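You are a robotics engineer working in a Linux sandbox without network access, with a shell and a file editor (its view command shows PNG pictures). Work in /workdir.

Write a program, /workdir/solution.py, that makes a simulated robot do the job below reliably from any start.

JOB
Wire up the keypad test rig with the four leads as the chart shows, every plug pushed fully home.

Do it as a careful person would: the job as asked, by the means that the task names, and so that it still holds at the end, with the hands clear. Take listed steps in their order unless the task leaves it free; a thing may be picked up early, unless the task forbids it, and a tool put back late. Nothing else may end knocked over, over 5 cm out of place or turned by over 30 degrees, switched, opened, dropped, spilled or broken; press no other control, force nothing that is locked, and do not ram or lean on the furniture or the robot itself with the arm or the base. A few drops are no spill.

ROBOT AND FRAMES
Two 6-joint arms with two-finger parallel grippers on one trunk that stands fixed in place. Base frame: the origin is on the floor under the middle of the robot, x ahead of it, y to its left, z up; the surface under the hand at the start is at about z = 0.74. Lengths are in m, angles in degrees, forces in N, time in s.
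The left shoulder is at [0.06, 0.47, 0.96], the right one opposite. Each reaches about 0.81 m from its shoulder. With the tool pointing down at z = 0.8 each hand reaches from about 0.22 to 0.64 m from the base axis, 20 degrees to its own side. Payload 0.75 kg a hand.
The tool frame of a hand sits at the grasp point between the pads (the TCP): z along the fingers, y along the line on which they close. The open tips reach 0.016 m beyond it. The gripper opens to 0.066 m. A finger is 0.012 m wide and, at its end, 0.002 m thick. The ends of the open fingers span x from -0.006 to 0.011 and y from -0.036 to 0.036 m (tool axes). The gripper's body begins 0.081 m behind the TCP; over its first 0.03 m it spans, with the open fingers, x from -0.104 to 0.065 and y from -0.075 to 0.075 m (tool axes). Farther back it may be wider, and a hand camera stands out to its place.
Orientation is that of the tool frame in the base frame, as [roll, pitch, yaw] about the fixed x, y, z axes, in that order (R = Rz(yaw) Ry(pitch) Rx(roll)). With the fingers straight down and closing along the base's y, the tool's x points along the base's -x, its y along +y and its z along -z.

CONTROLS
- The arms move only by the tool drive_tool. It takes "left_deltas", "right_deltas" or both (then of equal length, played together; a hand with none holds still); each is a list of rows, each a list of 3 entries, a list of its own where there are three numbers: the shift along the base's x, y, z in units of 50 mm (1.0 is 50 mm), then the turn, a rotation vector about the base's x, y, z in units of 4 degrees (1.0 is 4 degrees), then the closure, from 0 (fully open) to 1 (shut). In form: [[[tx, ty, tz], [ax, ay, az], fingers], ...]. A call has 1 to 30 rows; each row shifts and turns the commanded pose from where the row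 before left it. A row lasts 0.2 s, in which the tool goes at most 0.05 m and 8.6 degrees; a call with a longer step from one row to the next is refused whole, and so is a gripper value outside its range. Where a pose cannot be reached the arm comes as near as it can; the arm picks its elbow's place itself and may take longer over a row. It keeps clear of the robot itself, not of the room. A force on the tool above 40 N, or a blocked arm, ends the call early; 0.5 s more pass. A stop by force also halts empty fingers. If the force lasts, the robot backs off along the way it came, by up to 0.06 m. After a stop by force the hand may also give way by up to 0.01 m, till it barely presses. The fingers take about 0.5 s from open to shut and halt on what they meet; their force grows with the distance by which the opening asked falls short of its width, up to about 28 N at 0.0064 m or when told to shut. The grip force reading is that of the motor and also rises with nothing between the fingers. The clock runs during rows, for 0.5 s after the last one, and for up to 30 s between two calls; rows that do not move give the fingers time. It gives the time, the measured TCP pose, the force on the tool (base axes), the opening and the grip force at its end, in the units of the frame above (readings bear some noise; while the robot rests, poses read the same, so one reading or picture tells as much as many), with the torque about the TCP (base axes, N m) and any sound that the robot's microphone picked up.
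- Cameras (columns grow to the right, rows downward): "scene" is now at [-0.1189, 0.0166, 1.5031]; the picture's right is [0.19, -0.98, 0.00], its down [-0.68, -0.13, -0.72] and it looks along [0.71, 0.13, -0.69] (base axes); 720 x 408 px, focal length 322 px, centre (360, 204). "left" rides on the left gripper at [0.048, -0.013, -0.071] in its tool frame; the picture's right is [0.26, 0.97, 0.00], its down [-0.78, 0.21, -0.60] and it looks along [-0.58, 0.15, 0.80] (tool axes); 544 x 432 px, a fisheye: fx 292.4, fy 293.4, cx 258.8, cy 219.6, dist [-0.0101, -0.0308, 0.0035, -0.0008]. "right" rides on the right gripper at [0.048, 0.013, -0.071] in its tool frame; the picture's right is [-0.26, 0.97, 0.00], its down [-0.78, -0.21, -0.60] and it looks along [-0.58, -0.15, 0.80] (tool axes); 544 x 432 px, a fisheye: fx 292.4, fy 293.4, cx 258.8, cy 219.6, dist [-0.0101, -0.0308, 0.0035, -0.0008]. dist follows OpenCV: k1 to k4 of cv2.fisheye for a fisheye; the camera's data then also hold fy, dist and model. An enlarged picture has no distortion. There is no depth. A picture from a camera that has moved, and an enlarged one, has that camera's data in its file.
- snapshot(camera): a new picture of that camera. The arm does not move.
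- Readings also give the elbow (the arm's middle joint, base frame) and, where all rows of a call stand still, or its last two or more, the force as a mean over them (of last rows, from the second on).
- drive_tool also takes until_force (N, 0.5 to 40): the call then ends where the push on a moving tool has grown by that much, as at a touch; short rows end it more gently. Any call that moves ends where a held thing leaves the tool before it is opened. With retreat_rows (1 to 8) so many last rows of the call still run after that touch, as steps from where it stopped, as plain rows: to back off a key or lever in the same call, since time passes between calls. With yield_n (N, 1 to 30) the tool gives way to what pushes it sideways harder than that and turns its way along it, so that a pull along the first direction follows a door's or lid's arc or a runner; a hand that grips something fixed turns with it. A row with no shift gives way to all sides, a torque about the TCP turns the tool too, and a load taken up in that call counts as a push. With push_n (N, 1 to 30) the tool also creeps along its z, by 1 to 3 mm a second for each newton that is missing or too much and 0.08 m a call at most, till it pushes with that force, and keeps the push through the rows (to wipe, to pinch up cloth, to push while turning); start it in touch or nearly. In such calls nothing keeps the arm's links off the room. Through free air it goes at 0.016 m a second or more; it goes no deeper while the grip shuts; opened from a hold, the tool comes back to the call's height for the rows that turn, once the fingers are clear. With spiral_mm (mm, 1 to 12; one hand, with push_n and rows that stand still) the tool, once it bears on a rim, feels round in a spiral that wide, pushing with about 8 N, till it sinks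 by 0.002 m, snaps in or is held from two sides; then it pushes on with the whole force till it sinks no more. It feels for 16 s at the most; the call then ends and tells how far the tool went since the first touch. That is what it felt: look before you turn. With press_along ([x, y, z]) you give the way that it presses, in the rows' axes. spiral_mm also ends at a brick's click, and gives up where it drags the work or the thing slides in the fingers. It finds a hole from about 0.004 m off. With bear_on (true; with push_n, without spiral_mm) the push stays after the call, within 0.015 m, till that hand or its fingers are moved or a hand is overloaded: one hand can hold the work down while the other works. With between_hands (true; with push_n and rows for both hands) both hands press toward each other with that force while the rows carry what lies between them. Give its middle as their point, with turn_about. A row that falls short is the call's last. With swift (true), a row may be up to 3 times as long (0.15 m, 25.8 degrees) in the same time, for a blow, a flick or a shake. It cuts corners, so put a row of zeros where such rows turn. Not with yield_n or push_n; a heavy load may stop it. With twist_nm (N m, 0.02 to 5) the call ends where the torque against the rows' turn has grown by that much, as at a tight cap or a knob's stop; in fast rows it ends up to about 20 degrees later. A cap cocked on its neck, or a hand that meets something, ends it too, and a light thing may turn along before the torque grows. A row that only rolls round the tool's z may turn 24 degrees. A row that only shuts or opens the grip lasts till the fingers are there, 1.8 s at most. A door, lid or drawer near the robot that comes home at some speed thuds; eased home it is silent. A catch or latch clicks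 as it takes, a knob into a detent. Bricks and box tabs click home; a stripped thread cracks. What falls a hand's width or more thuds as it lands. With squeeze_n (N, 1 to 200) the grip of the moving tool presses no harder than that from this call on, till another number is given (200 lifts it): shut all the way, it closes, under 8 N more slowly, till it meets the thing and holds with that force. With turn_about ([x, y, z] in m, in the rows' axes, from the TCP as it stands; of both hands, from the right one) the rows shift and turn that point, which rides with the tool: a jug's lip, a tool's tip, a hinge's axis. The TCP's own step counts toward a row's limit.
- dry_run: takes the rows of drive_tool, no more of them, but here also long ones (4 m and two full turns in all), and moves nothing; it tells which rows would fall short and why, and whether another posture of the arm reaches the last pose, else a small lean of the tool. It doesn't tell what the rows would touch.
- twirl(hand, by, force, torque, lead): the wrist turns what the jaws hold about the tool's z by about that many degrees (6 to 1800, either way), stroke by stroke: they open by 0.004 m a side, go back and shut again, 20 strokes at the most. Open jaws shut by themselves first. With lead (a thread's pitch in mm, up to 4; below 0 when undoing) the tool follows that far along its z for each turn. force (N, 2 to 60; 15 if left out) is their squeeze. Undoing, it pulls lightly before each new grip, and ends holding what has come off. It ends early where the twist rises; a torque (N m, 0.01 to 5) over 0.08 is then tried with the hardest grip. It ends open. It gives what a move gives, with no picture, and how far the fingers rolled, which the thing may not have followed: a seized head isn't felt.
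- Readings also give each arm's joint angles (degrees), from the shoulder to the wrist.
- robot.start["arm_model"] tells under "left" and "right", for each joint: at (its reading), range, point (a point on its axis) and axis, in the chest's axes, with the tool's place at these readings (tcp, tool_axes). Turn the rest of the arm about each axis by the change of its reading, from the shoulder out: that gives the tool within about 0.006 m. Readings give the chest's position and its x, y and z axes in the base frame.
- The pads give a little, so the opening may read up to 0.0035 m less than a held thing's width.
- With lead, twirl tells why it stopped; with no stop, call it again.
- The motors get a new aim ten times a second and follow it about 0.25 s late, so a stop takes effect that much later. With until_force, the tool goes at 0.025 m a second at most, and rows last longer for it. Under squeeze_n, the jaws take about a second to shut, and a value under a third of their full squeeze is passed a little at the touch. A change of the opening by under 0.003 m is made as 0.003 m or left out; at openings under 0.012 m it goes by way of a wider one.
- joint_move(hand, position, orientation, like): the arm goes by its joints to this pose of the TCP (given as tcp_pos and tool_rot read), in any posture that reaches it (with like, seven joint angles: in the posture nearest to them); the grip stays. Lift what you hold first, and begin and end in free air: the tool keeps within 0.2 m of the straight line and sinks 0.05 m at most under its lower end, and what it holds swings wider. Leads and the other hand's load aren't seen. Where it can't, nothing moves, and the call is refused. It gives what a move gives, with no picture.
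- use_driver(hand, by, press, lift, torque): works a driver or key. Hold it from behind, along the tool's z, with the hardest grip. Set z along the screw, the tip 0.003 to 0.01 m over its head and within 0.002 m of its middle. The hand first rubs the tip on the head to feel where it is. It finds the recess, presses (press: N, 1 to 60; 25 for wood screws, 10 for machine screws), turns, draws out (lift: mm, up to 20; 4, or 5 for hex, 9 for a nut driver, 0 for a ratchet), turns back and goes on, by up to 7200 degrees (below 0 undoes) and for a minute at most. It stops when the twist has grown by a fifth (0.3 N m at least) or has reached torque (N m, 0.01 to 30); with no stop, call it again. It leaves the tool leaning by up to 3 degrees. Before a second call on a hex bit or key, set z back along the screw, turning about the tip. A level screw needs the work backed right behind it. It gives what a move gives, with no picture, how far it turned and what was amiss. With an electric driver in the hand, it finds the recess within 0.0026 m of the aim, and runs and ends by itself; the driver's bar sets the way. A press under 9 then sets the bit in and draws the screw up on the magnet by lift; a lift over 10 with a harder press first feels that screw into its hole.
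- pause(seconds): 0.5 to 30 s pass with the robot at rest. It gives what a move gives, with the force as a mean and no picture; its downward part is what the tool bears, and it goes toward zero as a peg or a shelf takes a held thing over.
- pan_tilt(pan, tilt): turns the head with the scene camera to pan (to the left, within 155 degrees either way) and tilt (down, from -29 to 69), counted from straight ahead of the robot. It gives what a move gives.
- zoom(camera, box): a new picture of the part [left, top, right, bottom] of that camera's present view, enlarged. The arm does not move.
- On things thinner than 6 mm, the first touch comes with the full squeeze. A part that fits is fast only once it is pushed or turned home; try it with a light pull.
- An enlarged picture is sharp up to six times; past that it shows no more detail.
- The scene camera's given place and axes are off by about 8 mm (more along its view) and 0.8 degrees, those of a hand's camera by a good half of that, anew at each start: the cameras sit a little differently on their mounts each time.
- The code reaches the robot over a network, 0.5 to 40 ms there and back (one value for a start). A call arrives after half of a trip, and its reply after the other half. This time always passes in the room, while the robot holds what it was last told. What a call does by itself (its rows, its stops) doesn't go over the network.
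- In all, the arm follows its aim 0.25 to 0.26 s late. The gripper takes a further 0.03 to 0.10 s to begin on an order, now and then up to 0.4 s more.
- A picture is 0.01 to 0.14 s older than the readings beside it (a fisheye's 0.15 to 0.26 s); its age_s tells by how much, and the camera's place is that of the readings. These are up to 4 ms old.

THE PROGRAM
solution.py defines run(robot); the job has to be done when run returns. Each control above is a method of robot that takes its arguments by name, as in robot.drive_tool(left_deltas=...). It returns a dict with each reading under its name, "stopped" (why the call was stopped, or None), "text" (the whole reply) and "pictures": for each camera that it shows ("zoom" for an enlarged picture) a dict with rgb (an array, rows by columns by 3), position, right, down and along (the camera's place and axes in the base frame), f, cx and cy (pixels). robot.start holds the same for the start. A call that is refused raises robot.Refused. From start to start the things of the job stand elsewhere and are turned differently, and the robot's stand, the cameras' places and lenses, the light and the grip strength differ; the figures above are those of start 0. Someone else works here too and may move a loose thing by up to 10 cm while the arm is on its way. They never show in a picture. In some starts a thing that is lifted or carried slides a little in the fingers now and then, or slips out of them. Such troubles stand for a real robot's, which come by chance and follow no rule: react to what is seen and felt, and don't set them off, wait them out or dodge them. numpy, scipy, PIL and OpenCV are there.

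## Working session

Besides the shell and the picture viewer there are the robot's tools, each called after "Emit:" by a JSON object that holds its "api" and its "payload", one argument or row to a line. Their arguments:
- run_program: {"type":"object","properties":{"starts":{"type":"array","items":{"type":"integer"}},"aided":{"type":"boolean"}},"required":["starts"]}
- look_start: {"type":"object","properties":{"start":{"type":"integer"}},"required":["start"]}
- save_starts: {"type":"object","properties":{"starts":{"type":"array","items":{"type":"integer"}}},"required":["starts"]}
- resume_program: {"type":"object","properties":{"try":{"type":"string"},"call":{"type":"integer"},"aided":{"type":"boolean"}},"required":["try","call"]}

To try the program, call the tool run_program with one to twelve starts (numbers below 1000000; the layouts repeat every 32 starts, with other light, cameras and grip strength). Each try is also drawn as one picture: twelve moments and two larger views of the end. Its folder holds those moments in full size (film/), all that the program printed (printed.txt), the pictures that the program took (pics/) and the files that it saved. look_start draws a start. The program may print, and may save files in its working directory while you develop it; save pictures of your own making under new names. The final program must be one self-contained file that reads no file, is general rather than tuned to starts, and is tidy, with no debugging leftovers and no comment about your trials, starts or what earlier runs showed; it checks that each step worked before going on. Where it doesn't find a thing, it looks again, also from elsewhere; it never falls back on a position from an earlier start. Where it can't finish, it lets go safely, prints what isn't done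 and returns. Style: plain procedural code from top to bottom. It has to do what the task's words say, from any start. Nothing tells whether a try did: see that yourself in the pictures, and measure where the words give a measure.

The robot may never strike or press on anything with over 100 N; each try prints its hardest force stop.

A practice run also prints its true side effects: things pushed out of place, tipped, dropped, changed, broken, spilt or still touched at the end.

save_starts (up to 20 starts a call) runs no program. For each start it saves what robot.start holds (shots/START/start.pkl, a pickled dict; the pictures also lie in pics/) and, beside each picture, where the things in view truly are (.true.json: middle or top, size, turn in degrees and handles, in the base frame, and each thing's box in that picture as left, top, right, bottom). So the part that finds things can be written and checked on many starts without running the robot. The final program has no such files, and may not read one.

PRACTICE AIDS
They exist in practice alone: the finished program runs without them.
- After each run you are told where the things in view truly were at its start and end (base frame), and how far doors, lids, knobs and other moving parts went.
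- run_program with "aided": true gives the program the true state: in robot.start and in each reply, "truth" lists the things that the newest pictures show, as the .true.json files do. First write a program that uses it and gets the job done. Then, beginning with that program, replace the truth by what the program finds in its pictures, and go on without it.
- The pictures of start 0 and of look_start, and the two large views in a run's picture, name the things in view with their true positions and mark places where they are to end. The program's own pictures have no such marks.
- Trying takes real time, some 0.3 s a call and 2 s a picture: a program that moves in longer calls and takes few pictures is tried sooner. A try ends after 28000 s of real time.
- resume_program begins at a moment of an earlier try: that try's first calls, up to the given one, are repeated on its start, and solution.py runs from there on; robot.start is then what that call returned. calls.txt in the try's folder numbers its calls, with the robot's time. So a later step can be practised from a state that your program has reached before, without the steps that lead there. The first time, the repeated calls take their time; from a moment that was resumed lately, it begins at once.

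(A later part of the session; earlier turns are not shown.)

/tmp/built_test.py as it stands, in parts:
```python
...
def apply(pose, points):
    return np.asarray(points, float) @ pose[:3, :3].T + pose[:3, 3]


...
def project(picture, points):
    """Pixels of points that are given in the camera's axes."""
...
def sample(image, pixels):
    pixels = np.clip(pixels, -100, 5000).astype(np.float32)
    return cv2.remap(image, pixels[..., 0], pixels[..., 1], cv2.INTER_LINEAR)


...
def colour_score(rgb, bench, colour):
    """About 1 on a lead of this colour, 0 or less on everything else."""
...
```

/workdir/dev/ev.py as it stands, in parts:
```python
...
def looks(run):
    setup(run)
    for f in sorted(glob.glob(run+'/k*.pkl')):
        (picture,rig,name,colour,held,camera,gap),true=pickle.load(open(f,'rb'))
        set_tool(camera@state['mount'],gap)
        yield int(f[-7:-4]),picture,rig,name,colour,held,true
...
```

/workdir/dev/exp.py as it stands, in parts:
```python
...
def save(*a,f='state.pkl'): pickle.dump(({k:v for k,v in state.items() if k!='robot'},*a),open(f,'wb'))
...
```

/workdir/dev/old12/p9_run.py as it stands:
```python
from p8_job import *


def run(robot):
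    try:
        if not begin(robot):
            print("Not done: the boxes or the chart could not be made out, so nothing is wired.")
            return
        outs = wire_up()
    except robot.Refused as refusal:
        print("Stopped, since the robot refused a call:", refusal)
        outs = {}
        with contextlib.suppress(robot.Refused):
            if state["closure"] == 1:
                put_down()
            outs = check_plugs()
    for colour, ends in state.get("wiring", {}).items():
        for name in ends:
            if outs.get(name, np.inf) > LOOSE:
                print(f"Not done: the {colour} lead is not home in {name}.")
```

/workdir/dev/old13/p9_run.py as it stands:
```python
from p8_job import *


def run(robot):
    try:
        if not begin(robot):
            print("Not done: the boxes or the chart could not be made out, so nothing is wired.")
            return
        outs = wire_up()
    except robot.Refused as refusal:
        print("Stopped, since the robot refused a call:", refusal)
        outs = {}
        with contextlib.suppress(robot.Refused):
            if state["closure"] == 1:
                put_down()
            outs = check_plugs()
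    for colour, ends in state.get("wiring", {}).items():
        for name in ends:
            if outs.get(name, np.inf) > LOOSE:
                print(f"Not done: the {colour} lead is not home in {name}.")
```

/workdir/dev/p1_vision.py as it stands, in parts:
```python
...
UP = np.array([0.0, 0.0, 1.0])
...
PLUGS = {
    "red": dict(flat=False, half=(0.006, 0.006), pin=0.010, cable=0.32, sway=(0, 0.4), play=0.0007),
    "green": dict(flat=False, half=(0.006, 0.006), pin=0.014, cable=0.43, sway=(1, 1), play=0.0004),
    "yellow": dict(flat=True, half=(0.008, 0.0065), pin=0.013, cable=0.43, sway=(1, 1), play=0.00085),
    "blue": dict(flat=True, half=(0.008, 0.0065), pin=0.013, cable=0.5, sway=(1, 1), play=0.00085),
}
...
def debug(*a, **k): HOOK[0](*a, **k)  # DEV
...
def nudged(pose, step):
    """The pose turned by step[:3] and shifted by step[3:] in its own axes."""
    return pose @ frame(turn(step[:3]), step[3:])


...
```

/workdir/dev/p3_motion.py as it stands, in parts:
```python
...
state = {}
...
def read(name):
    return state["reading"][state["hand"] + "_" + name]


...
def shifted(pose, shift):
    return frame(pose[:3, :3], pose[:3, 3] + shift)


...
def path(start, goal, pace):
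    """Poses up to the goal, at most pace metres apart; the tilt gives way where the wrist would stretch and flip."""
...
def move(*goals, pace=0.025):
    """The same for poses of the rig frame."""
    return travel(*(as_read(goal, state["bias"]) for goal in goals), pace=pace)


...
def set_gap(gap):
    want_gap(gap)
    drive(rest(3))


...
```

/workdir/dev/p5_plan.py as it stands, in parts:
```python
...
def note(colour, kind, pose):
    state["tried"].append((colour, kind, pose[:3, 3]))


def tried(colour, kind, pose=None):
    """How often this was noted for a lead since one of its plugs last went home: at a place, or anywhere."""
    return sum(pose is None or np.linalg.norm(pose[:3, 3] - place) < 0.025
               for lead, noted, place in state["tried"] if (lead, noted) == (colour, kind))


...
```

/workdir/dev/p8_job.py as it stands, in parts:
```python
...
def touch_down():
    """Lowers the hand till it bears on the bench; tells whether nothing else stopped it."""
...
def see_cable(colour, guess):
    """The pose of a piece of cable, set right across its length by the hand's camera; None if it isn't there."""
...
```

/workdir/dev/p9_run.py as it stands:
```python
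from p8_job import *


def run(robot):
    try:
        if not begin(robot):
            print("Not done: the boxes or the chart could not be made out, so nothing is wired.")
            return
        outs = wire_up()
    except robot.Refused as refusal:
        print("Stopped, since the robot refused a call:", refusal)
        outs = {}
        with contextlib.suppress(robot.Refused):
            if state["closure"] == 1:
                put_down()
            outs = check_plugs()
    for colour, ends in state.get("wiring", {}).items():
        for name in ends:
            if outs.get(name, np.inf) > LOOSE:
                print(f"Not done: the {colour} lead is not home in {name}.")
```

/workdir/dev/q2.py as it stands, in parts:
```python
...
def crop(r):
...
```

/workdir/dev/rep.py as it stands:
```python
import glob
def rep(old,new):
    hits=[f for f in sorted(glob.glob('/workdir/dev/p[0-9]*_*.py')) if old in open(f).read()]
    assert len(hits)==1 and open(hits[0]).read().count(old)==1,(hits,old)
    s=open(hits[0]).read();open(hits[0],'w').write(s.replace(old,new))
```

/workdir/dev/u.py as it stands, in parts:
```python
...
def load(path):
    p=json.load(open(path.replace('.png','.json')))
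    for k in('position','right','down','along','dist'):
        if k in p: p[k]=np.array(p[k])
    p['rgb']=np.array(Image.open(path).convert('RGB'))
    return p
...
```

View /tmp/a.png

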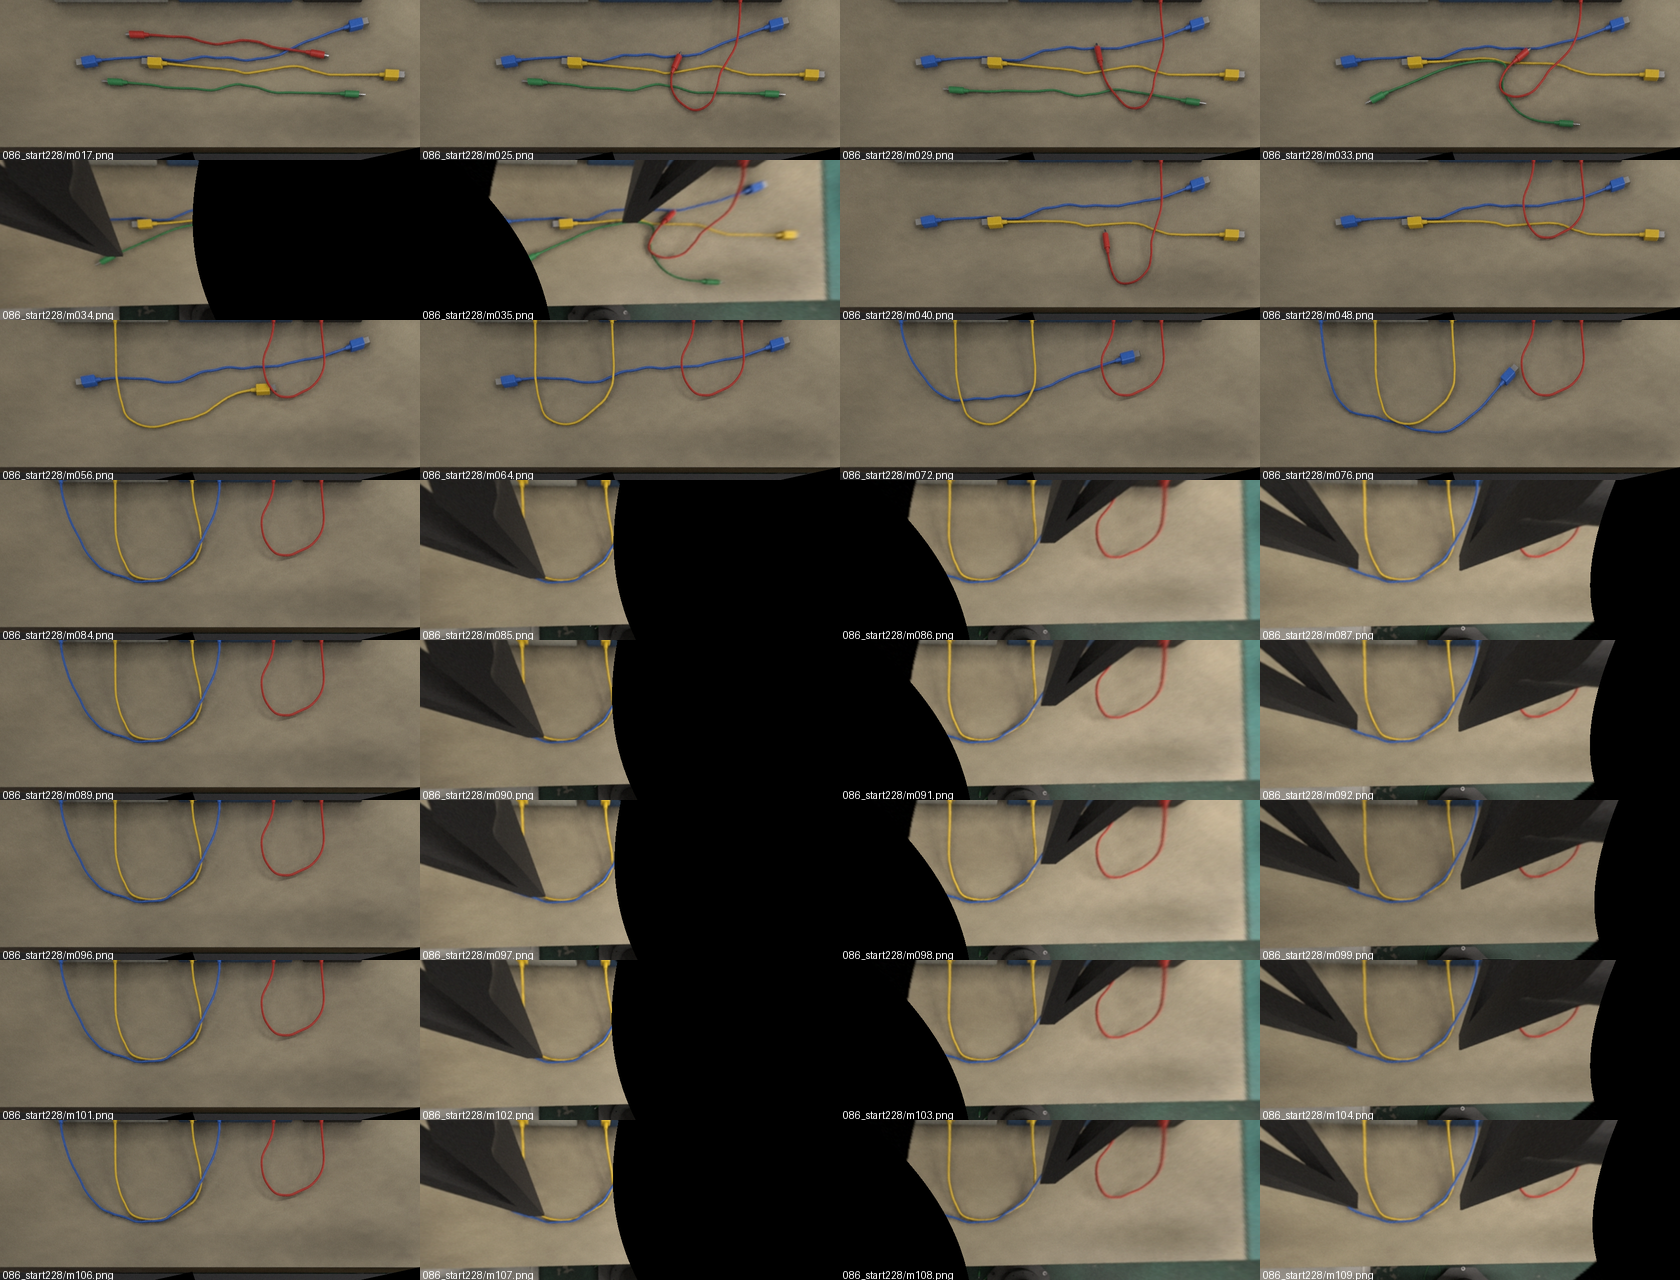

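```bash
cd /workdir/dev; awk '$1>=222 && $1<=285' ../runs/086_start228/log.txt | cut -c1-200; awk '$1>=640 && $1<=860' ../runs/086_start228/log.txt | cut -c1-200; cd ../runs/086_start228; ls film; python - <<'E'
from PIL import Image
fs=['d026.jpg','d027.jpg','d028.jpg','d030.jpg','d031.jpg','d032.jpg','d036.jpg','d037.jpg','d038.jpg','d039.jpg']
M=Image.new('RGB',(1600,1000))
for i,f in enumerate(fs): M.paste(Image.open(f).resize((400,320)),(i%4*400,i//4*320))
M.paste(Image.open('m033.png').crop((150,0,950,345)),(800,645))
M.save('/tmp/a.png')
E
```

```text
 222.8 #035 hand survey call 162
 222.8    options red [(array([-102.93,  -36.71]), -43)] 0 [(11.0, 'l-connect'), (8.9, 'l-tug')]
 222.8    options green [(array([-198.03,  253.5 ]), 118), (array([-243.28, -128.86]), -90)] 3 [(3.5, 'l-connect'), (8.3, 'l-connect')]
 222.8    options yellow [(array([-127.36,  192.64]), 92), (array([-150.68, -279.1 ]), -90)] 0 [(3.7, 'l-connect'), (9.9, 'l-tug')]
 222.8    options blue [(array([ -49.42, -215.77]), -70)] 0 [(-2.0, 'l-tug')]
 222.8  * step red tug left 8.88 [-164.09   10.77] [ 0. 22.  0.] 0.02 [-220.74 -101.14]
 231.0 #036   cable 25
 232.4 #037   cable 25
 237.1    touch 11.00 [-174.96  -14.47  -26.49] [-6.3  8.8 14.1]
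 239.0    touch 0.00 [-174.96  -14.37  -26.49] [-5.9  7.2 12.8]
 239.0 #038   cable 25
 239.0    aside -4.03 [-1.06 22.25 -0.32] [-174.96  -14.37  -26.49] [-5.9  7.2 12.8]
 245.3    touch 16.80 [-172.76  -12.17  -26.09] [-3.5  7.1  6.4]
 247.2    touch -0.10 [-172.66  -12.37  -25.99] [-4.9  8.8  8.4]
 247.2 #039   cable 25
 247.2    aside -3.58 [11.09 22.58 -0.67] [-172.66  -12.37  -25.99] [-4.9  8.8  8.4]
 250.6    touch 0.00 [-172.66  -12.37  -26.09] [-3.5  5.5  9.9]
 251.3    preload [-172.56  -12.27  -26.09] [-5.8 10.9 13.2]
 252.7    cable gap 0.0029 [-172.76  -12.07  -25.99] [-5.2 10.  13.8]
 258.8    pull 107.94 [-20.78 -23.17  -4.1 ] [36.52 22.86 -0.39] [-5.2 15.4  2.2]
 260.7    pull 31.39 [-0.58  1.13  0.1 ] [57.   22.24 -0.23] [-7.  18.1  1.8]
 262.1    carried 0.0029
 264.0    touch 17.90 [-221.46 -102.97  -25.09] [-5.7 12.5  7. ]
 265.9    touch 0.10 [-221.46 -103.07  -25.19] [-5.4 16.2  8.7]
 273.4  outs {'5 V': np.float64(0.1)}
 273.4 #040 survey call 194
 273.4    options red [(array([-145.44,  -59.06]), 10)] 0 [(0.2, 'l-connect')]
 273.4    options yellow [(array([-124.63,  174.49]), 90), (array([-149.58, -326.14]), -90)] 0 [(2.9, 'l-connect'), (10.2, 'l-tug')]
 273.4    options blue [(array([-125.43,  306.56]), 100), (array([ -43.57, -257.44]), -70)] 0 [(4.5, 'l-connect'), (10.6, 'l-tug')]
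 273.4  * step red connect left 0.17 [-145.44  -59.06] [ 0. 26.  0.] LAMP None
 280.9 #041 plug red 1.00 roll 0
 280.9    off [ 4.25 -0.24  0.59] mm [-3.54 -3.48 -2.27] deg
 282.4 #042 plug red 1.00 roll 0
 282.4    off [-1.83 -1.66  1.39] mm [0.23 2.2  0.15] deg
 283.7 #043 plug red 1.00 roll 0
 283.7    off [-0.06  0.58 -0.47] mm [-0.35 -0.15 -0.05] deg
 644.0  outs {'5 V': np.float64(0.0), 'LAMP': np.float64(-0.4), 'C': np.float64(0.1), 'ROWS': np.float64(0.1), 'A': np.float64(0.5), 'COLS': np.float64(0.2)}
 644.0 #084 survey call 460
 649.4 #085 hand survey call 462
 658.1 #086 hand survey call 465
 663.1 #087 hand survey call 467
 663.1    options green [(array([-301.5 ,  112.16]), -98)] 0 [(13.8, 'l-connect'), (6.2, 'l-tug')]
 663.1  * step green tug left 12.36 [-293.67  169.61] [-40.  22. -12.] 0.03 [-199.28  321.15]
 673.2 #088   cable 0
 673.2  * FAILED
 683.9  outs {'5 V': np.float64(0.1), 'LAMP': np.float64(-0.3), 'C': np.float64(0.3), 'ROWS': np.float64(0.1), 'A': np.float64(0.5), 'COLS': np.float64(0.2)}
 683.9 #089 survey call 478
 689.4 #090 hand survey call 480
 697.8 #091 hand survey call 483
 702.7 #092 hand survey call 485
 702.7    options green [(array([-302.31,  113.59]), -100)] 0 [(14.1, 'l-connect'), (8.6, 'l-tug')]
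 702.7  * step green tug left 14.71 [-303.05  209.71] [-160.   22.   22.] 0.03 [-160.9   358.98]
 712.1 #093   cable 25
 713.5 #094   cable 20
 717.9    touch 7.40 [-305.44  212.48  -23.42] [-0.3 -1.8  4.2]
 719.9    touch 4.10 [-305.94  212.98  -27.52] [-3.2  0.1 11.6]
 721.8    touch 0.00 [-306.04  212.98  -27.52] [-1.5  0.3  9.1]
 721.8 #095   cable 25
 721.8    aside 3.13 [130.9   22.46  22.22] [-306.04  212.98  -27.52] [-1.5  0.3  9.1]
 725.2    touch 3.40 [-304.94  212.48  -32.32] [-1.2 -0.5 12.3]
 727.1    touch 0.00 [-305.04  212.48  -32.32] [-0.7 -0.5  8.1]
 727.9    preload [-304.64  212.78  -32.52] [-4.   2.2 25.4]
 729.0    cable gap 0.0000 [-304.64  214.28  -38.72] [-1.   0.5  5.7]
 733.8    cable gap higher 0.0000 [-301.14  220.48  -36.12] [ 3.1 -3.8 -5.6]
 738.6    cable gap higher 0.0000 [-303.24  217.18  -25.42] [ 0.5  1.  -5.1]
 738.6  * FAILED
 749.6  outs {'5 V': np.float64(0.0), 'LAMP': np.float64(-0.4), 'C': np.float64(0.2), 'ROWS': np.float64(0.1), 'A': np.float64(0.4), 'COLS': np.float64(0.2)}
 749.6 #096 survey call 516
 754.9 #097 hand survey call 518
 763.2 #098 hand survey call 521
 768.1 #099 hand survey call 523
 768.1    options green [(array([-298.18,  109.15]), -93)] 0 [(11.9, 'l-connect')]
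 768.1  * step green connect left 15.49 [-298.18  109.15] [ -8.  26. -22.] TRIG None
 776.5 #100 plug green 0.08 roll 0
 776.5    off [-21.43 -53.27  25.91] mm [0.38 0.65 2.61] deg
 776.5  * FAILED
 785.7  outs {'5 V': np.float64(0.1), 'LAMP': np.float64(-0.3), 'C': np.float64(0.2), 'ROWS': np.float64(0.2), 'A': np.float64(0.5), 'COLS': np.float64(0.2)}
 785.7 #101 survey call 532
 791.0 #102 hand survey call 534
 799.4 #103 hand survey call 537
 804.2 #104 hand survey call 539
 804.2    options green [(array([-300.43,  113.07]), -97)] 0 [(16.8, 'l-connect'), (14.2, 'l-tug')]
 804.2  * step green tug left 21.32 [-294.31  170.67] [-40.  22. -12.] 0.03 [-199.28  321.15]
 813.2 #105   cable 0
 813.2  * FAILED
 823.7  outs {'5 V': np.float64(0.1), 'LAMP': np.float64(-0.3), 'C': np.float64(0.2), 'ROWS': np.float64(0.1), 'A': np.float64(0.5), 'COLS': np.float64(0.2)}
 823.7 #106 survey call 549
 828.9 #107 hand survey call 551
 837.5 #108 hand survey call 554
 842.4 #109 hand survey call 556
 842.4    options green [(array([-301.12,  109.23]), -98)] 0 [(19.7, 'l-connect'), (20.2, 'l-tug')]
 842.4  * step green connect left 28.10 [-301.12  109.23] [ -8.  26. -22.] TRIG None
 851.1 #110 plug green 0.00 roll 0
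 851.1    off [ 0. -0. -0.] mm [ 0.  0. -0.] deg
 851.1  * FAILED
00_0s.png
01_39s.png
02_102s.png
03_170s.png
04_273s.png
05_428s.png
06_663s.png
07_823s.png
08_1035s.png
09_1277s.png
10_1664s.png
11_2043s.png
```

View /tmp/a.png

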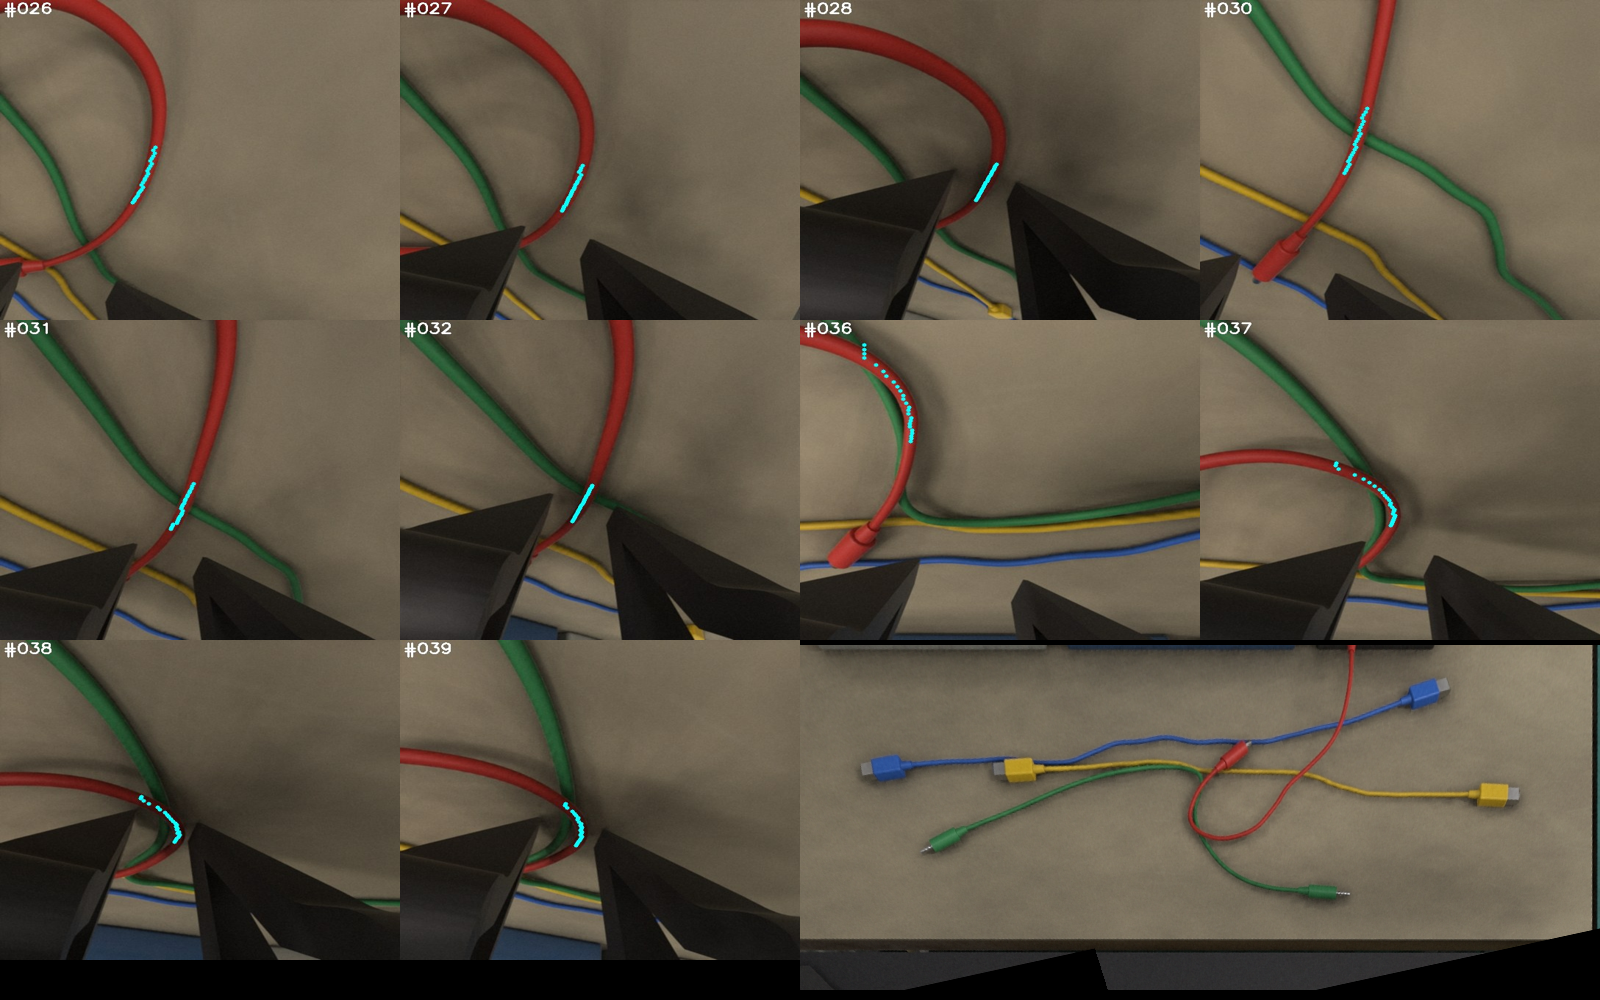

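```bash
cd /workdir/runs/086_start228; awk '$1>=180 && $1<=200' calls.txt | tr '\n' ';'; ls pics | awk -F_ '$1>=180 && $1<=215' | grep png | tr '\n' ' '; python - <<'E'
from PIL import Image
import glob,os
fs=['film/03_170s.png','film/04_273s.png']+[f for f in sorted(glob.glob('pics/*.png')) if 190<=int(os.path.basename(f).split('_')[0])<=215][:4]
print(fs)
M=Image.new('RGB',(1440,408*3))
for i,f in enumerate(fs): M.paste(Image.open(f).resize((720,408)),(i%2*720,i//2*408))
M.save('/tmp/a.png')
E
```

```text
180 250.6 s drive_tool;181 251.3 s drive_tool;182 252.7 s drive_tool;183 254.2 s drive_tool;184 258.8 s drive_tool;185 260.7 s drive_tool;186 262.1 s drive_tool;187 264.0 s drive_tool;188 265.9 s drive_tool;189 267.3 s drive_tool;190 269.1 s drive_tool;191 273.4 s drive_tool;192 273.4 s zoom;193 273.5 s zoom;194 273.6 s zoom;195 279.2 s drive_tool;196 280.9 s drive_tool;197 280.9 s zoom;198 282.4 s drive_tool;199 282.4 s zoom;200 283.7 s drive_tool;183_zoom.png 184_zoom.png 185_zoom.png 188_left.png 191_left.png 195_zoom.png 197_zoom.png 202_zoom.png 209_zoom.png ['film/03_170s.png', 'film/04_273s.png', 'pics/191_left.png', 'pics/195_zoom.png', 'pics/197_zoom.png', 'pics/202_zoom.png']
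```

View /tmp/a.png

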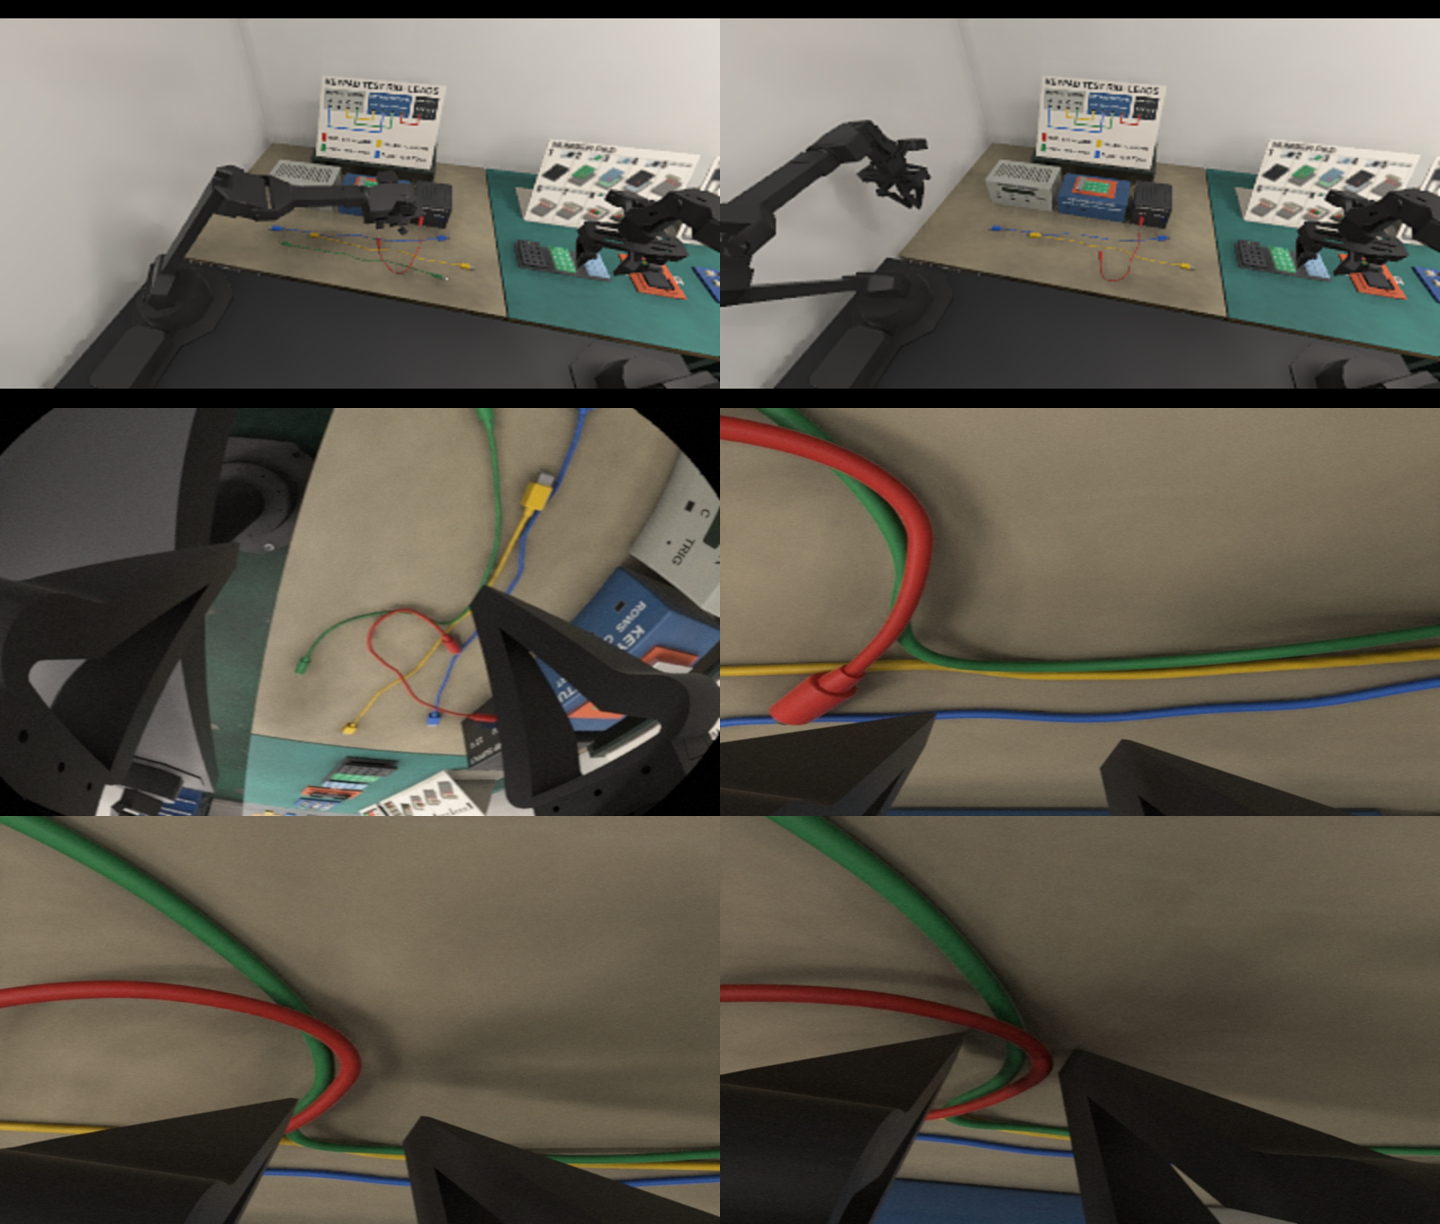

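```bash
cd /workdir/dev; grep -n "def see_cable" -A75 p8_job.py; cat > t7.py <<'E'
import sys,glob,re,pickle,numpy as np
from p9_run import *
from PIL import Image,ImageDraw
names={'r':'red'}
rows=[];ims=[]
for r in sorted(glob.glob('../runs/08[2346]_start*')+glob.glob('../runs/07[5-9]_start*')):
    try: L=open(r+'/log.txt').read().split('\n')
    except: continue
    col=None;looks=[]
    for l in L:
        m=re.search(r'\* step (\w+) (\w+)',l)
        if m: col=m.group(1);looks=[]
        m=re.search(r'#(\d+) +cable (\d+)',l)
        if m and int(m.group(2))>=12: looks.append(m.group(1))
        if 'preload' in l and looks:
            vals=[]
            for n in looks:
                p,pts,pose,bench,mount=pickle.load(open(r+'/d%s.pkl'%n,'rb'))
                b=bench['left']
                s,o=np.polyfit(pts[:,0],pts[:,1],1)
                along,across=np.mgrid[-8:9,-9:10]*0.001
                view=sample(p['rgb'],project(p,apply(pose,np.stack([along,across+o+s*along,0*along],-1))))
                sc=np.max([colour_score(view,b,c) for c in PLUGS if c!=col],axis=0)>0.4
                vals.append(sc.mean())
            rows.append((max(vals[1:]),vals,r[8:],col,looks[-1]))
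rows.sort(key=lambda r:-r[0]);print(len(rows))
for v,vals,r,c,n in rows[:40]: print(r,c,n,np.round(vals,2))
M=Image.new('RGB',(1600,1050))
for i,(v,vals,r,c,n) in enumerate(rows[:30]):
    im=Image.open('../runs/%s/d%s.jpg'%(r,n)).resize((266,210));ImageDraw.Draw(im).text((60,3),'%s %s %.2f'%(r,c,v),fill=(255,255,255));M.paste(im,(i%6*266,i//6*210))
M.save('/tmp/a.png')
E
python t7.py
```

```text
156:def see_cable(colour, guess):
157-    """The pose of a piece of cable, set right across its length by the hand's camera; None if it isn't there."""
158-    pose = inverse(hand_camera()) @ guess
159-    picture = close_up(state["hand"], pose[:3, 3], 0.05)
160-    along, across = np.mgrid[-12:13, -35:36] * 0.001
161-    view = sample(picture["rgb"], project(picture, apply(pose, np.stack([along, across, 0 * along], -1))))
162-    score = colour_score(view, state["bench"][state["hand"]], colour)
163-    score = cv2.GaussianBlur(score, (0, 0), 1.2) - 3 * np.abs(across)
164-    found = score.max(1) > 0.25
165-    debug("  cable", found.sum(), show=(picture, np.stack([along[:, 0], across[0, score.argmax(1)], 0 * along[:, 0]], -1)[found], pose))
166-    if found.sum() < 12:
167-        return None
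168-    slope, offset = theilslopes(across[0, score.argmax(1)][found], along[found, 0])[:2]
169-    return nudged(guess, [0, 0, np.clip(np.arctan(slope), -0.2, 0.2), 0, offset, 0])
170-
171-
172-def pinch_cable(colour, lying, grasp, gap):
173-    """Sets the fingers on the bench astride a piece of cable and shuts them; tells whether they have it."""
174-    state["bias"] = local_bias(lying[:3, 3])
175-    cable, away = shifted(lying, -0.006 * UP), inward(lying[:3, 3], 0.025)
176-    want_gap(gap + 0.008)
177-    above = shifted(cable @ grasp, away)
178-    move(shifted(above, UP * (TRAVEL_Z - above[2, 3])), pace=0.04)
179-    for shift in (away + 0.045 * UP, away / 3 + 0.024 * UP):
180-        cable = see_cable(colour, cable) if move(shifted(cable @ grasp, shift)) else None
181-        if cable is None:
182-            return False
183-        want_gap(gap)
184-    for _ in range(3):
185-        for _ in range(2):
186-            move(shifted(cable @ grasp, 0.012 * UP), pace=0.01)
187-        if not touch_down():
188-            return False
189-        lowest = min(apply(tool_pose(), hand_points(gap))[:, 2])
190-        cable = see_cable(colour, shifted(cable, UP * (lowest + 0.002 - cable[2, 3])))
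191-        if cable is None:
192-            return False
193-        aside = (inverse(cable) @ tool_pose() @ inverse(grasp))[1, 3]
194-        debug("  aside", aside * 1000, aim_angles(tool_pose()), tool_pose()[:3, 3] * 1000, tool_force())
195-        if abs(aside) < 0.004:
196-            break
197-        move(shifted(tool_pose(), 0.02 * UP), pace=0.01)
198-    else:
199-        return False
200-    set_gap(0.013)
201-    touch_down()
202-    drive([wind_up([0, 0, -5, 0, 0, 0]) - np.r_[0.008 * abs(grasp[2, 1]) * UP, 0, 0, 0]])
203-    debug("  preload", tool_pose()[:3, 3] * 1000, tool_force())
204-    set_gap(0)
205-    if state["reading"]["stopped"]:  # a stop halts the fingers too
206-        set_gap(0)
207-    debug("  cable gap", "%.4f" % finger_gap(), tool_pose()[:3, 3] * 1000, tool_force())
208-    pose = tool_pose()
209-    for height in (0.006, 0.013):  # a cable that crosses another may stand off the bench
210-        if finger_gap() <= 0.0012:
211-            set_gap(0.013)
212-            for _ in range(2):
213-                move(shifted(pose, height * UP), pace=0.01)
214-            set_gap(0)
215-            debug("  cable gap higher", "%.4f" % finger_gap(), tool_pose()[:3, 3] * 1000, tool_force())
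216-    return 0.0012 < finger_gap() < 0.006
217-
218-
219-def tug(colour, cable, grasp, gap, goal, *high):
220-    """Takes a lead by its cable and draws it, by way of any high poses, to where its plug lies free."""
221-    if pinch_cable(colour, cable, grasp, gap):
222-        pose = tool_pose()
223-        if move(shifted(pose, inward(pose[:3, 3], 0.012) + 0.03 * UP), pace=0.012) and finger_gap() < 0.0047:
224-            for place in (*high, shifted(goal, UP * (pose[2, 3] + 0.03 - goal[2, 3]))):
225-                pull_toward(place, min(5 + 2 * tried(colour, "tug"), 15))
226-            move(shifted(tool_pose(), -0.012 * UP), pace=0.012)
227-        debug("  carried", "%.4f" % finger_gap())
228-        touch_down()
229-    else: debug("* FAILED")  # DEV
230-    let_go(CABLE_GAP)
231-
190
086_start228 red 032 [0.2 0.2 0.1]
079_start164 blue 044 [0.1 0.2 0.1]
086_start237 yellow 084 [0.2 0.2 0. ]
086_start233 yellow 080 [0.  0.2 0. ]
082_start51 green 020 [0.2 0.2 0.1]
086_start228 red 039 [0.2 0.1 0.1 0.2]
079_start175 yellow 084 [0.1 0.  0.1]
084_start58 yellow 099 [0.  0.1 0.  0. ]
084_start179 yellow 085 [0.1 0.1 0.1]
086_start237 blue 064 [0.1 0.1 0.1]
079_start172 yellow 079 [0.1 0.1 0. ]
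084_start54 yellow 052 [0.1 0.1 0. ]
078_start107 red 049 [0. 0. 0.]
082_start83 green 024 [0. 0. 0.]
082_start83 green 020 [0. 0. 0.]
077_start102 yellow 044 [0. 0. 0.]
077_start106 red 028 [0. 0. 0.]
077_start111 red 021 [0. 0. 0. 0.]
077_start111 red 033 [0. 0. 0.]
077_start111 red 037 [0. 0. 0.]
078_start103 yellow 020 [0. 0. 0.]
078_start103 red 080 [0. 0. 0.]
078_start104 blue 060 [0. 0. 0.]
078_start105 green 044 [0. 0. 0.]
078_start105 yellow 072 [0. 0. 0.]
078_start105 yellow 076 [0. 0. 0.]
078_start107 yellow 029 [0. 0. 0. 0.]
078_start107 green 069 [0. 0. 0.]
078_start128 red 052 [0. 0. 0.]
078_start128 red 064 [0. 0. 0.]
078_start129 red 036 [0. 0. 0.]
078_start130 yellow 020 [0. 0. 0.]
078_start130 red 040 [0. 0. 0.]
078_start133 yellow 020 [0. 0. 0.]
078_start133 yellow 024 [0. 0. 0.]
078_start133 yellow 036 [0. 0. 0.]
078_start134 yellow 060 [0. 0. 0.]
078_start134 yellow 066 [0. 0. 0. 0. 0.]
078_start138 green 054 [0. 0. 0.]
078_start140 green 028 [0. 0. 0.]
```

View /tmp/a.png

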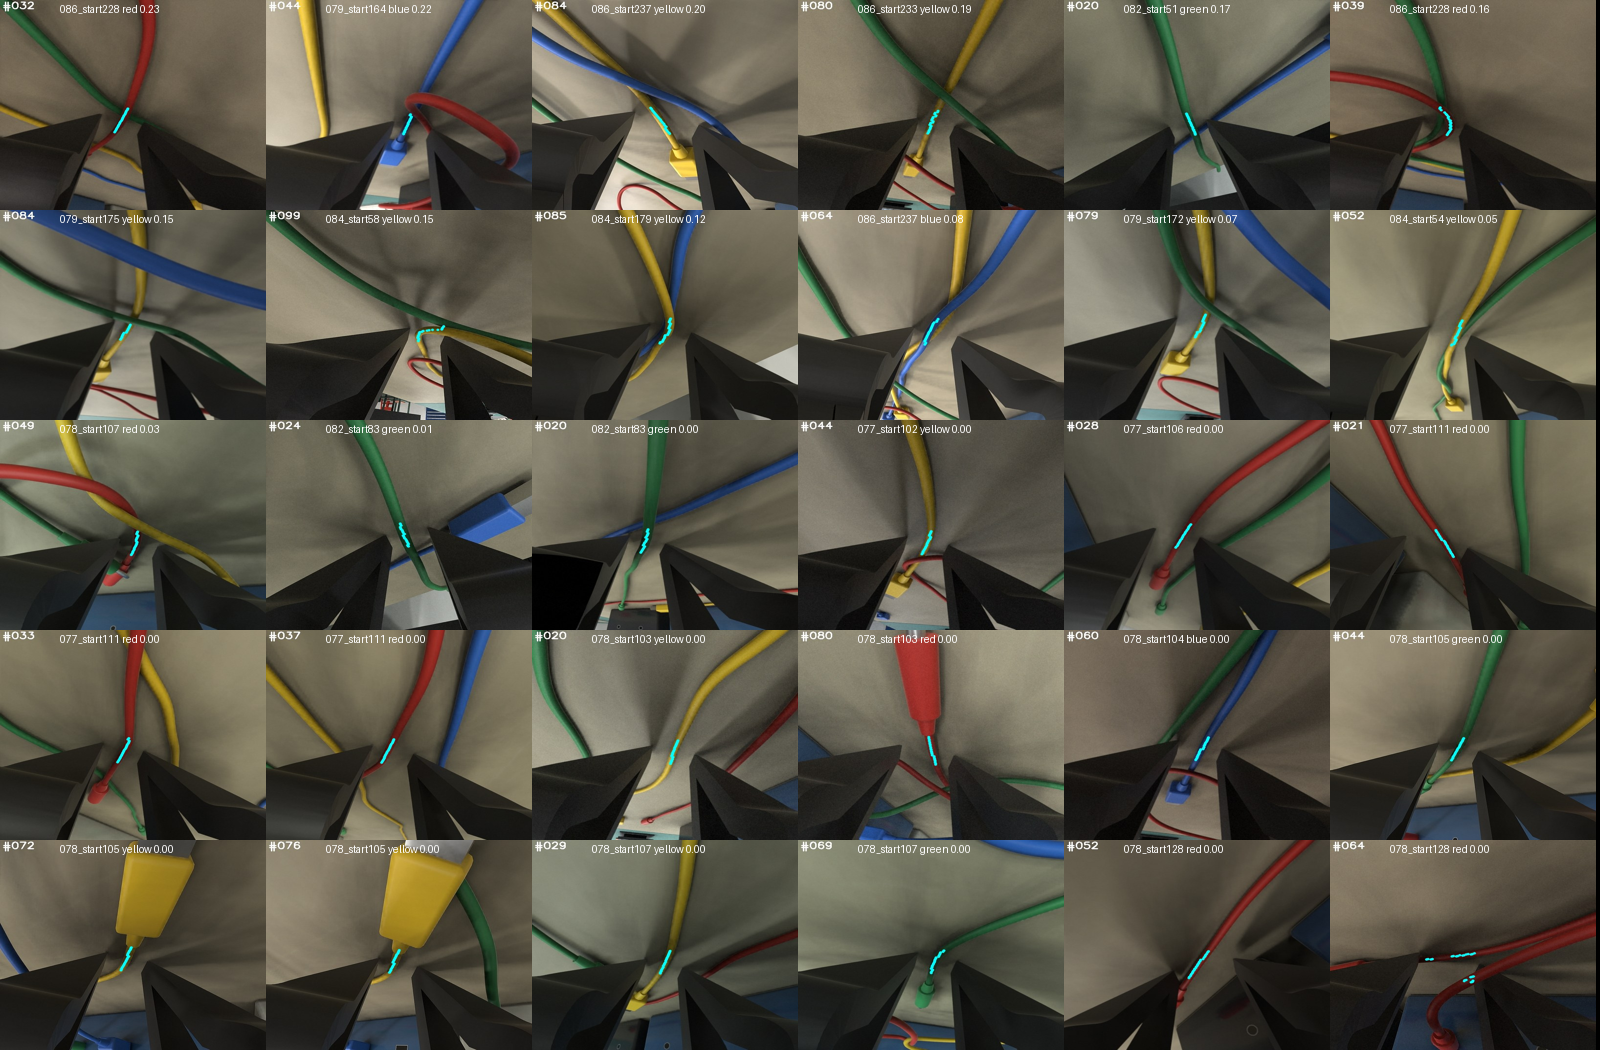

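```bash
cd /workdir/dev; python - <<'E'
from rep import rep
rep('''    """The pose of a piece of cable, set right across its length by the hand's camera; None if it isn't there."""
''','''    """The pose of a piece of cable by the hand's camera (None if it isn't there), and if another lead is with it."""
''')
rep('''    if found.sum() < 12:
        return None
    slope, offset = theilslopes(across[0, score.argmax(1)][found], along[found, 0])[:2]
    return nudged(guess, [0, 0, np.clip(np.arctan(slope), -0.2, 0.2), 0, offset, 0])
''','''    if found.sum() < 12:
        return None, False
    slope, offset = theilslopes(across[0, score.argmax(1)][found], along[found, 0])[:2]
    between = view[(np.abs(along) < 0.0085) & (np.abs(across - offset - slope * along) < 0.0095)]
    others = [colour_score(between, state["bench"][state["hand"]], other) for other in PLUGS if other != colour]
    shared = (np.max(others, axis=0) > 0.4).sum() > 14
    return nudged(guess, [0, 0, np.clip(np.arctan(slope), -0.2, 0.2), 0, offset, 0]), shared
''')
rep('''        cable = see_cable(colour, cable) if move(shifted(cable @ grasp, shift)) else None
''','''        cable = see_cable(colour, cable)[0] if move(shifted(cable @ grasp, shift)) else None
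''')
rep('''        cable = see_cable(colour, shifted(cable, UP * (lowest + 0.002 - cable[2, 3])))
''','''        cable, shared = see_cable(colour, shifted(cable, UP * (lowest + 0.002 - cable[2, 3])))
''')
rep('''    else:
        return False
    set_gap(0.013)
    touch_down()
''','''    else:
        return False
    if shared and tried(colour, "shared") < 3:  # the other lead would be dragged along
        debug("  SHARED")
        note(colour, "shared", lying)
        return False
    set_gap(0.013)
    touch_down()
''')
E
grep -n "def survey_from_hand" -A14 p8_job.py; awk '$1>=425 && $1<=450' ../runs/085_start233/calls.txt | tr '\n' ';'; ls ../runs/086_start233/s0*.pkl | head -3; cat p1_vision.py | head -20; grep -n "def call" -A14 p3_motion.py
```

```text
30:def survey_from_hand(heading):
31-    """The same for a part of the bench from the left hand's camera, which also sees behind the robot's platform."""
32-    use_hand("left")
33-    state["bias"] = local_bias([0, 0.1, 0])
34-    want_gap(OPEN_GAP)
35-    travel(frame(aim(heading, 0), [0.28, 0.25, 0.95]), pace=0.04)
36-    view = bench_map([call("snapshot", camera="left")["pictures"]["left"]], inverse(hand_camera()))
37-    debug("hand survey", map=view)
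38-    return lead_scores(view, state["bench"]["left"])
39-
40-
41-def inward(point, most):
42-    """A shift of at most so much from a point toward the free middle of the bench."""
43-    return AHEAD * np.clip(BENCH_MIDDLE - point[0], -most, most)
44-
425 580.4 s zoom;426 580.7 s zoom;427 580.7 s zoom;428 588.0 s drive_tool;429 591.5 s drive_tool;430 593.3 s drive_tool;431 593.3 s zoom;432 594.7 s drive_tool;433 594.7 s zoom;434 595.9 s drive_tool;435 596.0 s zoom;436 597.2 s drive_tool;437 598.4 s drive_tool;438 599.9 s drive_tool;439 601.8 s drive_tool;440 603.1 s drive_tool;441 605.2 s drive_tool;442 605.3 s zoom;443 609.9 s drive_tool;444 614.4 s drive_tool;445 618.9 s drive_tool;446 623.4 s drive_tool;447 627.6 s drive_tool;448 628.7 s drive_tool;449 629.4 s drive_tool;450 631.4 s drive_tool;../runs/086_start233/s017.pkl
../runs/086_start233/s025.pkl
../runs/086_start233/s033.pkl
"""Wires up the keypad test rig as its chart shows.

The head's camera finds the boxes, reads the chart and maps the leads on the bench. One step at a time a hand then
takes a plug to its socket and pushes it in till it snaps, or first tugs a lead by its cable to where its plug lies
free. After each step the head's camera checks all seated plugs.
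"""
import contextlib
import functools
import itertools

import cv2
import numpy as np
from scipy.optimize import least_squares
from scipy.spatial.transform import Rotation
from scipy.stats import theilslopes

TABLE_Z = 0.74
UP = np.array([0.0, 0.0, 1.0])
# Log chroma (red-green, blue-yellow) of each lead against the bench top.
HUES = {"red": (0.78, -0.34), "yellow": (0.11, -0.95), "green": (-0.56, 0.04), "blue": (-0.52, 0.96)}
22:def call(control, **arguments):
23-    reply = getattr(state["robot"], control)(**arguments)
24-    state["calls"] = state.get("calls", 0) + 1  # DEV
25-    if "truth" in reply and reply.get("pictures"): state["truth"] = reply["truth"]  # DEV
26-    if "left_tcp_pos" in reply:
27-        state["reading"] = reply
28-    return reply
29-
30-
31-def read(name):
32-    return state["reading"][state["hand"] + "_" + name]
33-
34-
35-def read_pose():
36-    return frame(Rotation.from_euler("xyz", read("tool_rot"), degrees=True).as_matrix(), read("tcp_pos"))
```

```bash
cd /workdir/dev; python - <<'E'
import glob,re
from PIL import Image,ImageDraw
out=[]
for r in sorted(glob.glob('../runs/08[46]_start*')+glob.glob('../runs/07[89]_start*')):
    L=open(r+'/log.txt').read()
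    x=float(re.search(r'rig \S+ \d+ \[ *(\S+)',L).group(1))
    ns=re.findall(r'#(\d+) hand survey',L)
    if ns and x<500: out.append((r,ns[min(2,len(ns)-1)],x))
print(out)
M=Image.new('RGB',(950*2,345*3))
for i,(r,n,x) in enumerate(out[:5]+[('../runs/086_start228','087',529)]):
    im=Image.open(r+'/m%s.png'%n);d=ImageDraw.Draw(im);d.line((0,292,950,292),fill=(255,0,255));d.text((3,3),'%s %s %s'%(r,n,x),fill=(255,255,255));M.paste(im,(i%2*950,i//2*345))
M.save('/tmp/a.png')
E
```

```text
[('../runs/084_start54', '071', 470.08), ('../runs/086_start237', '092', 487.66), ('../runs/086_start297', '084', 465.24)]
```

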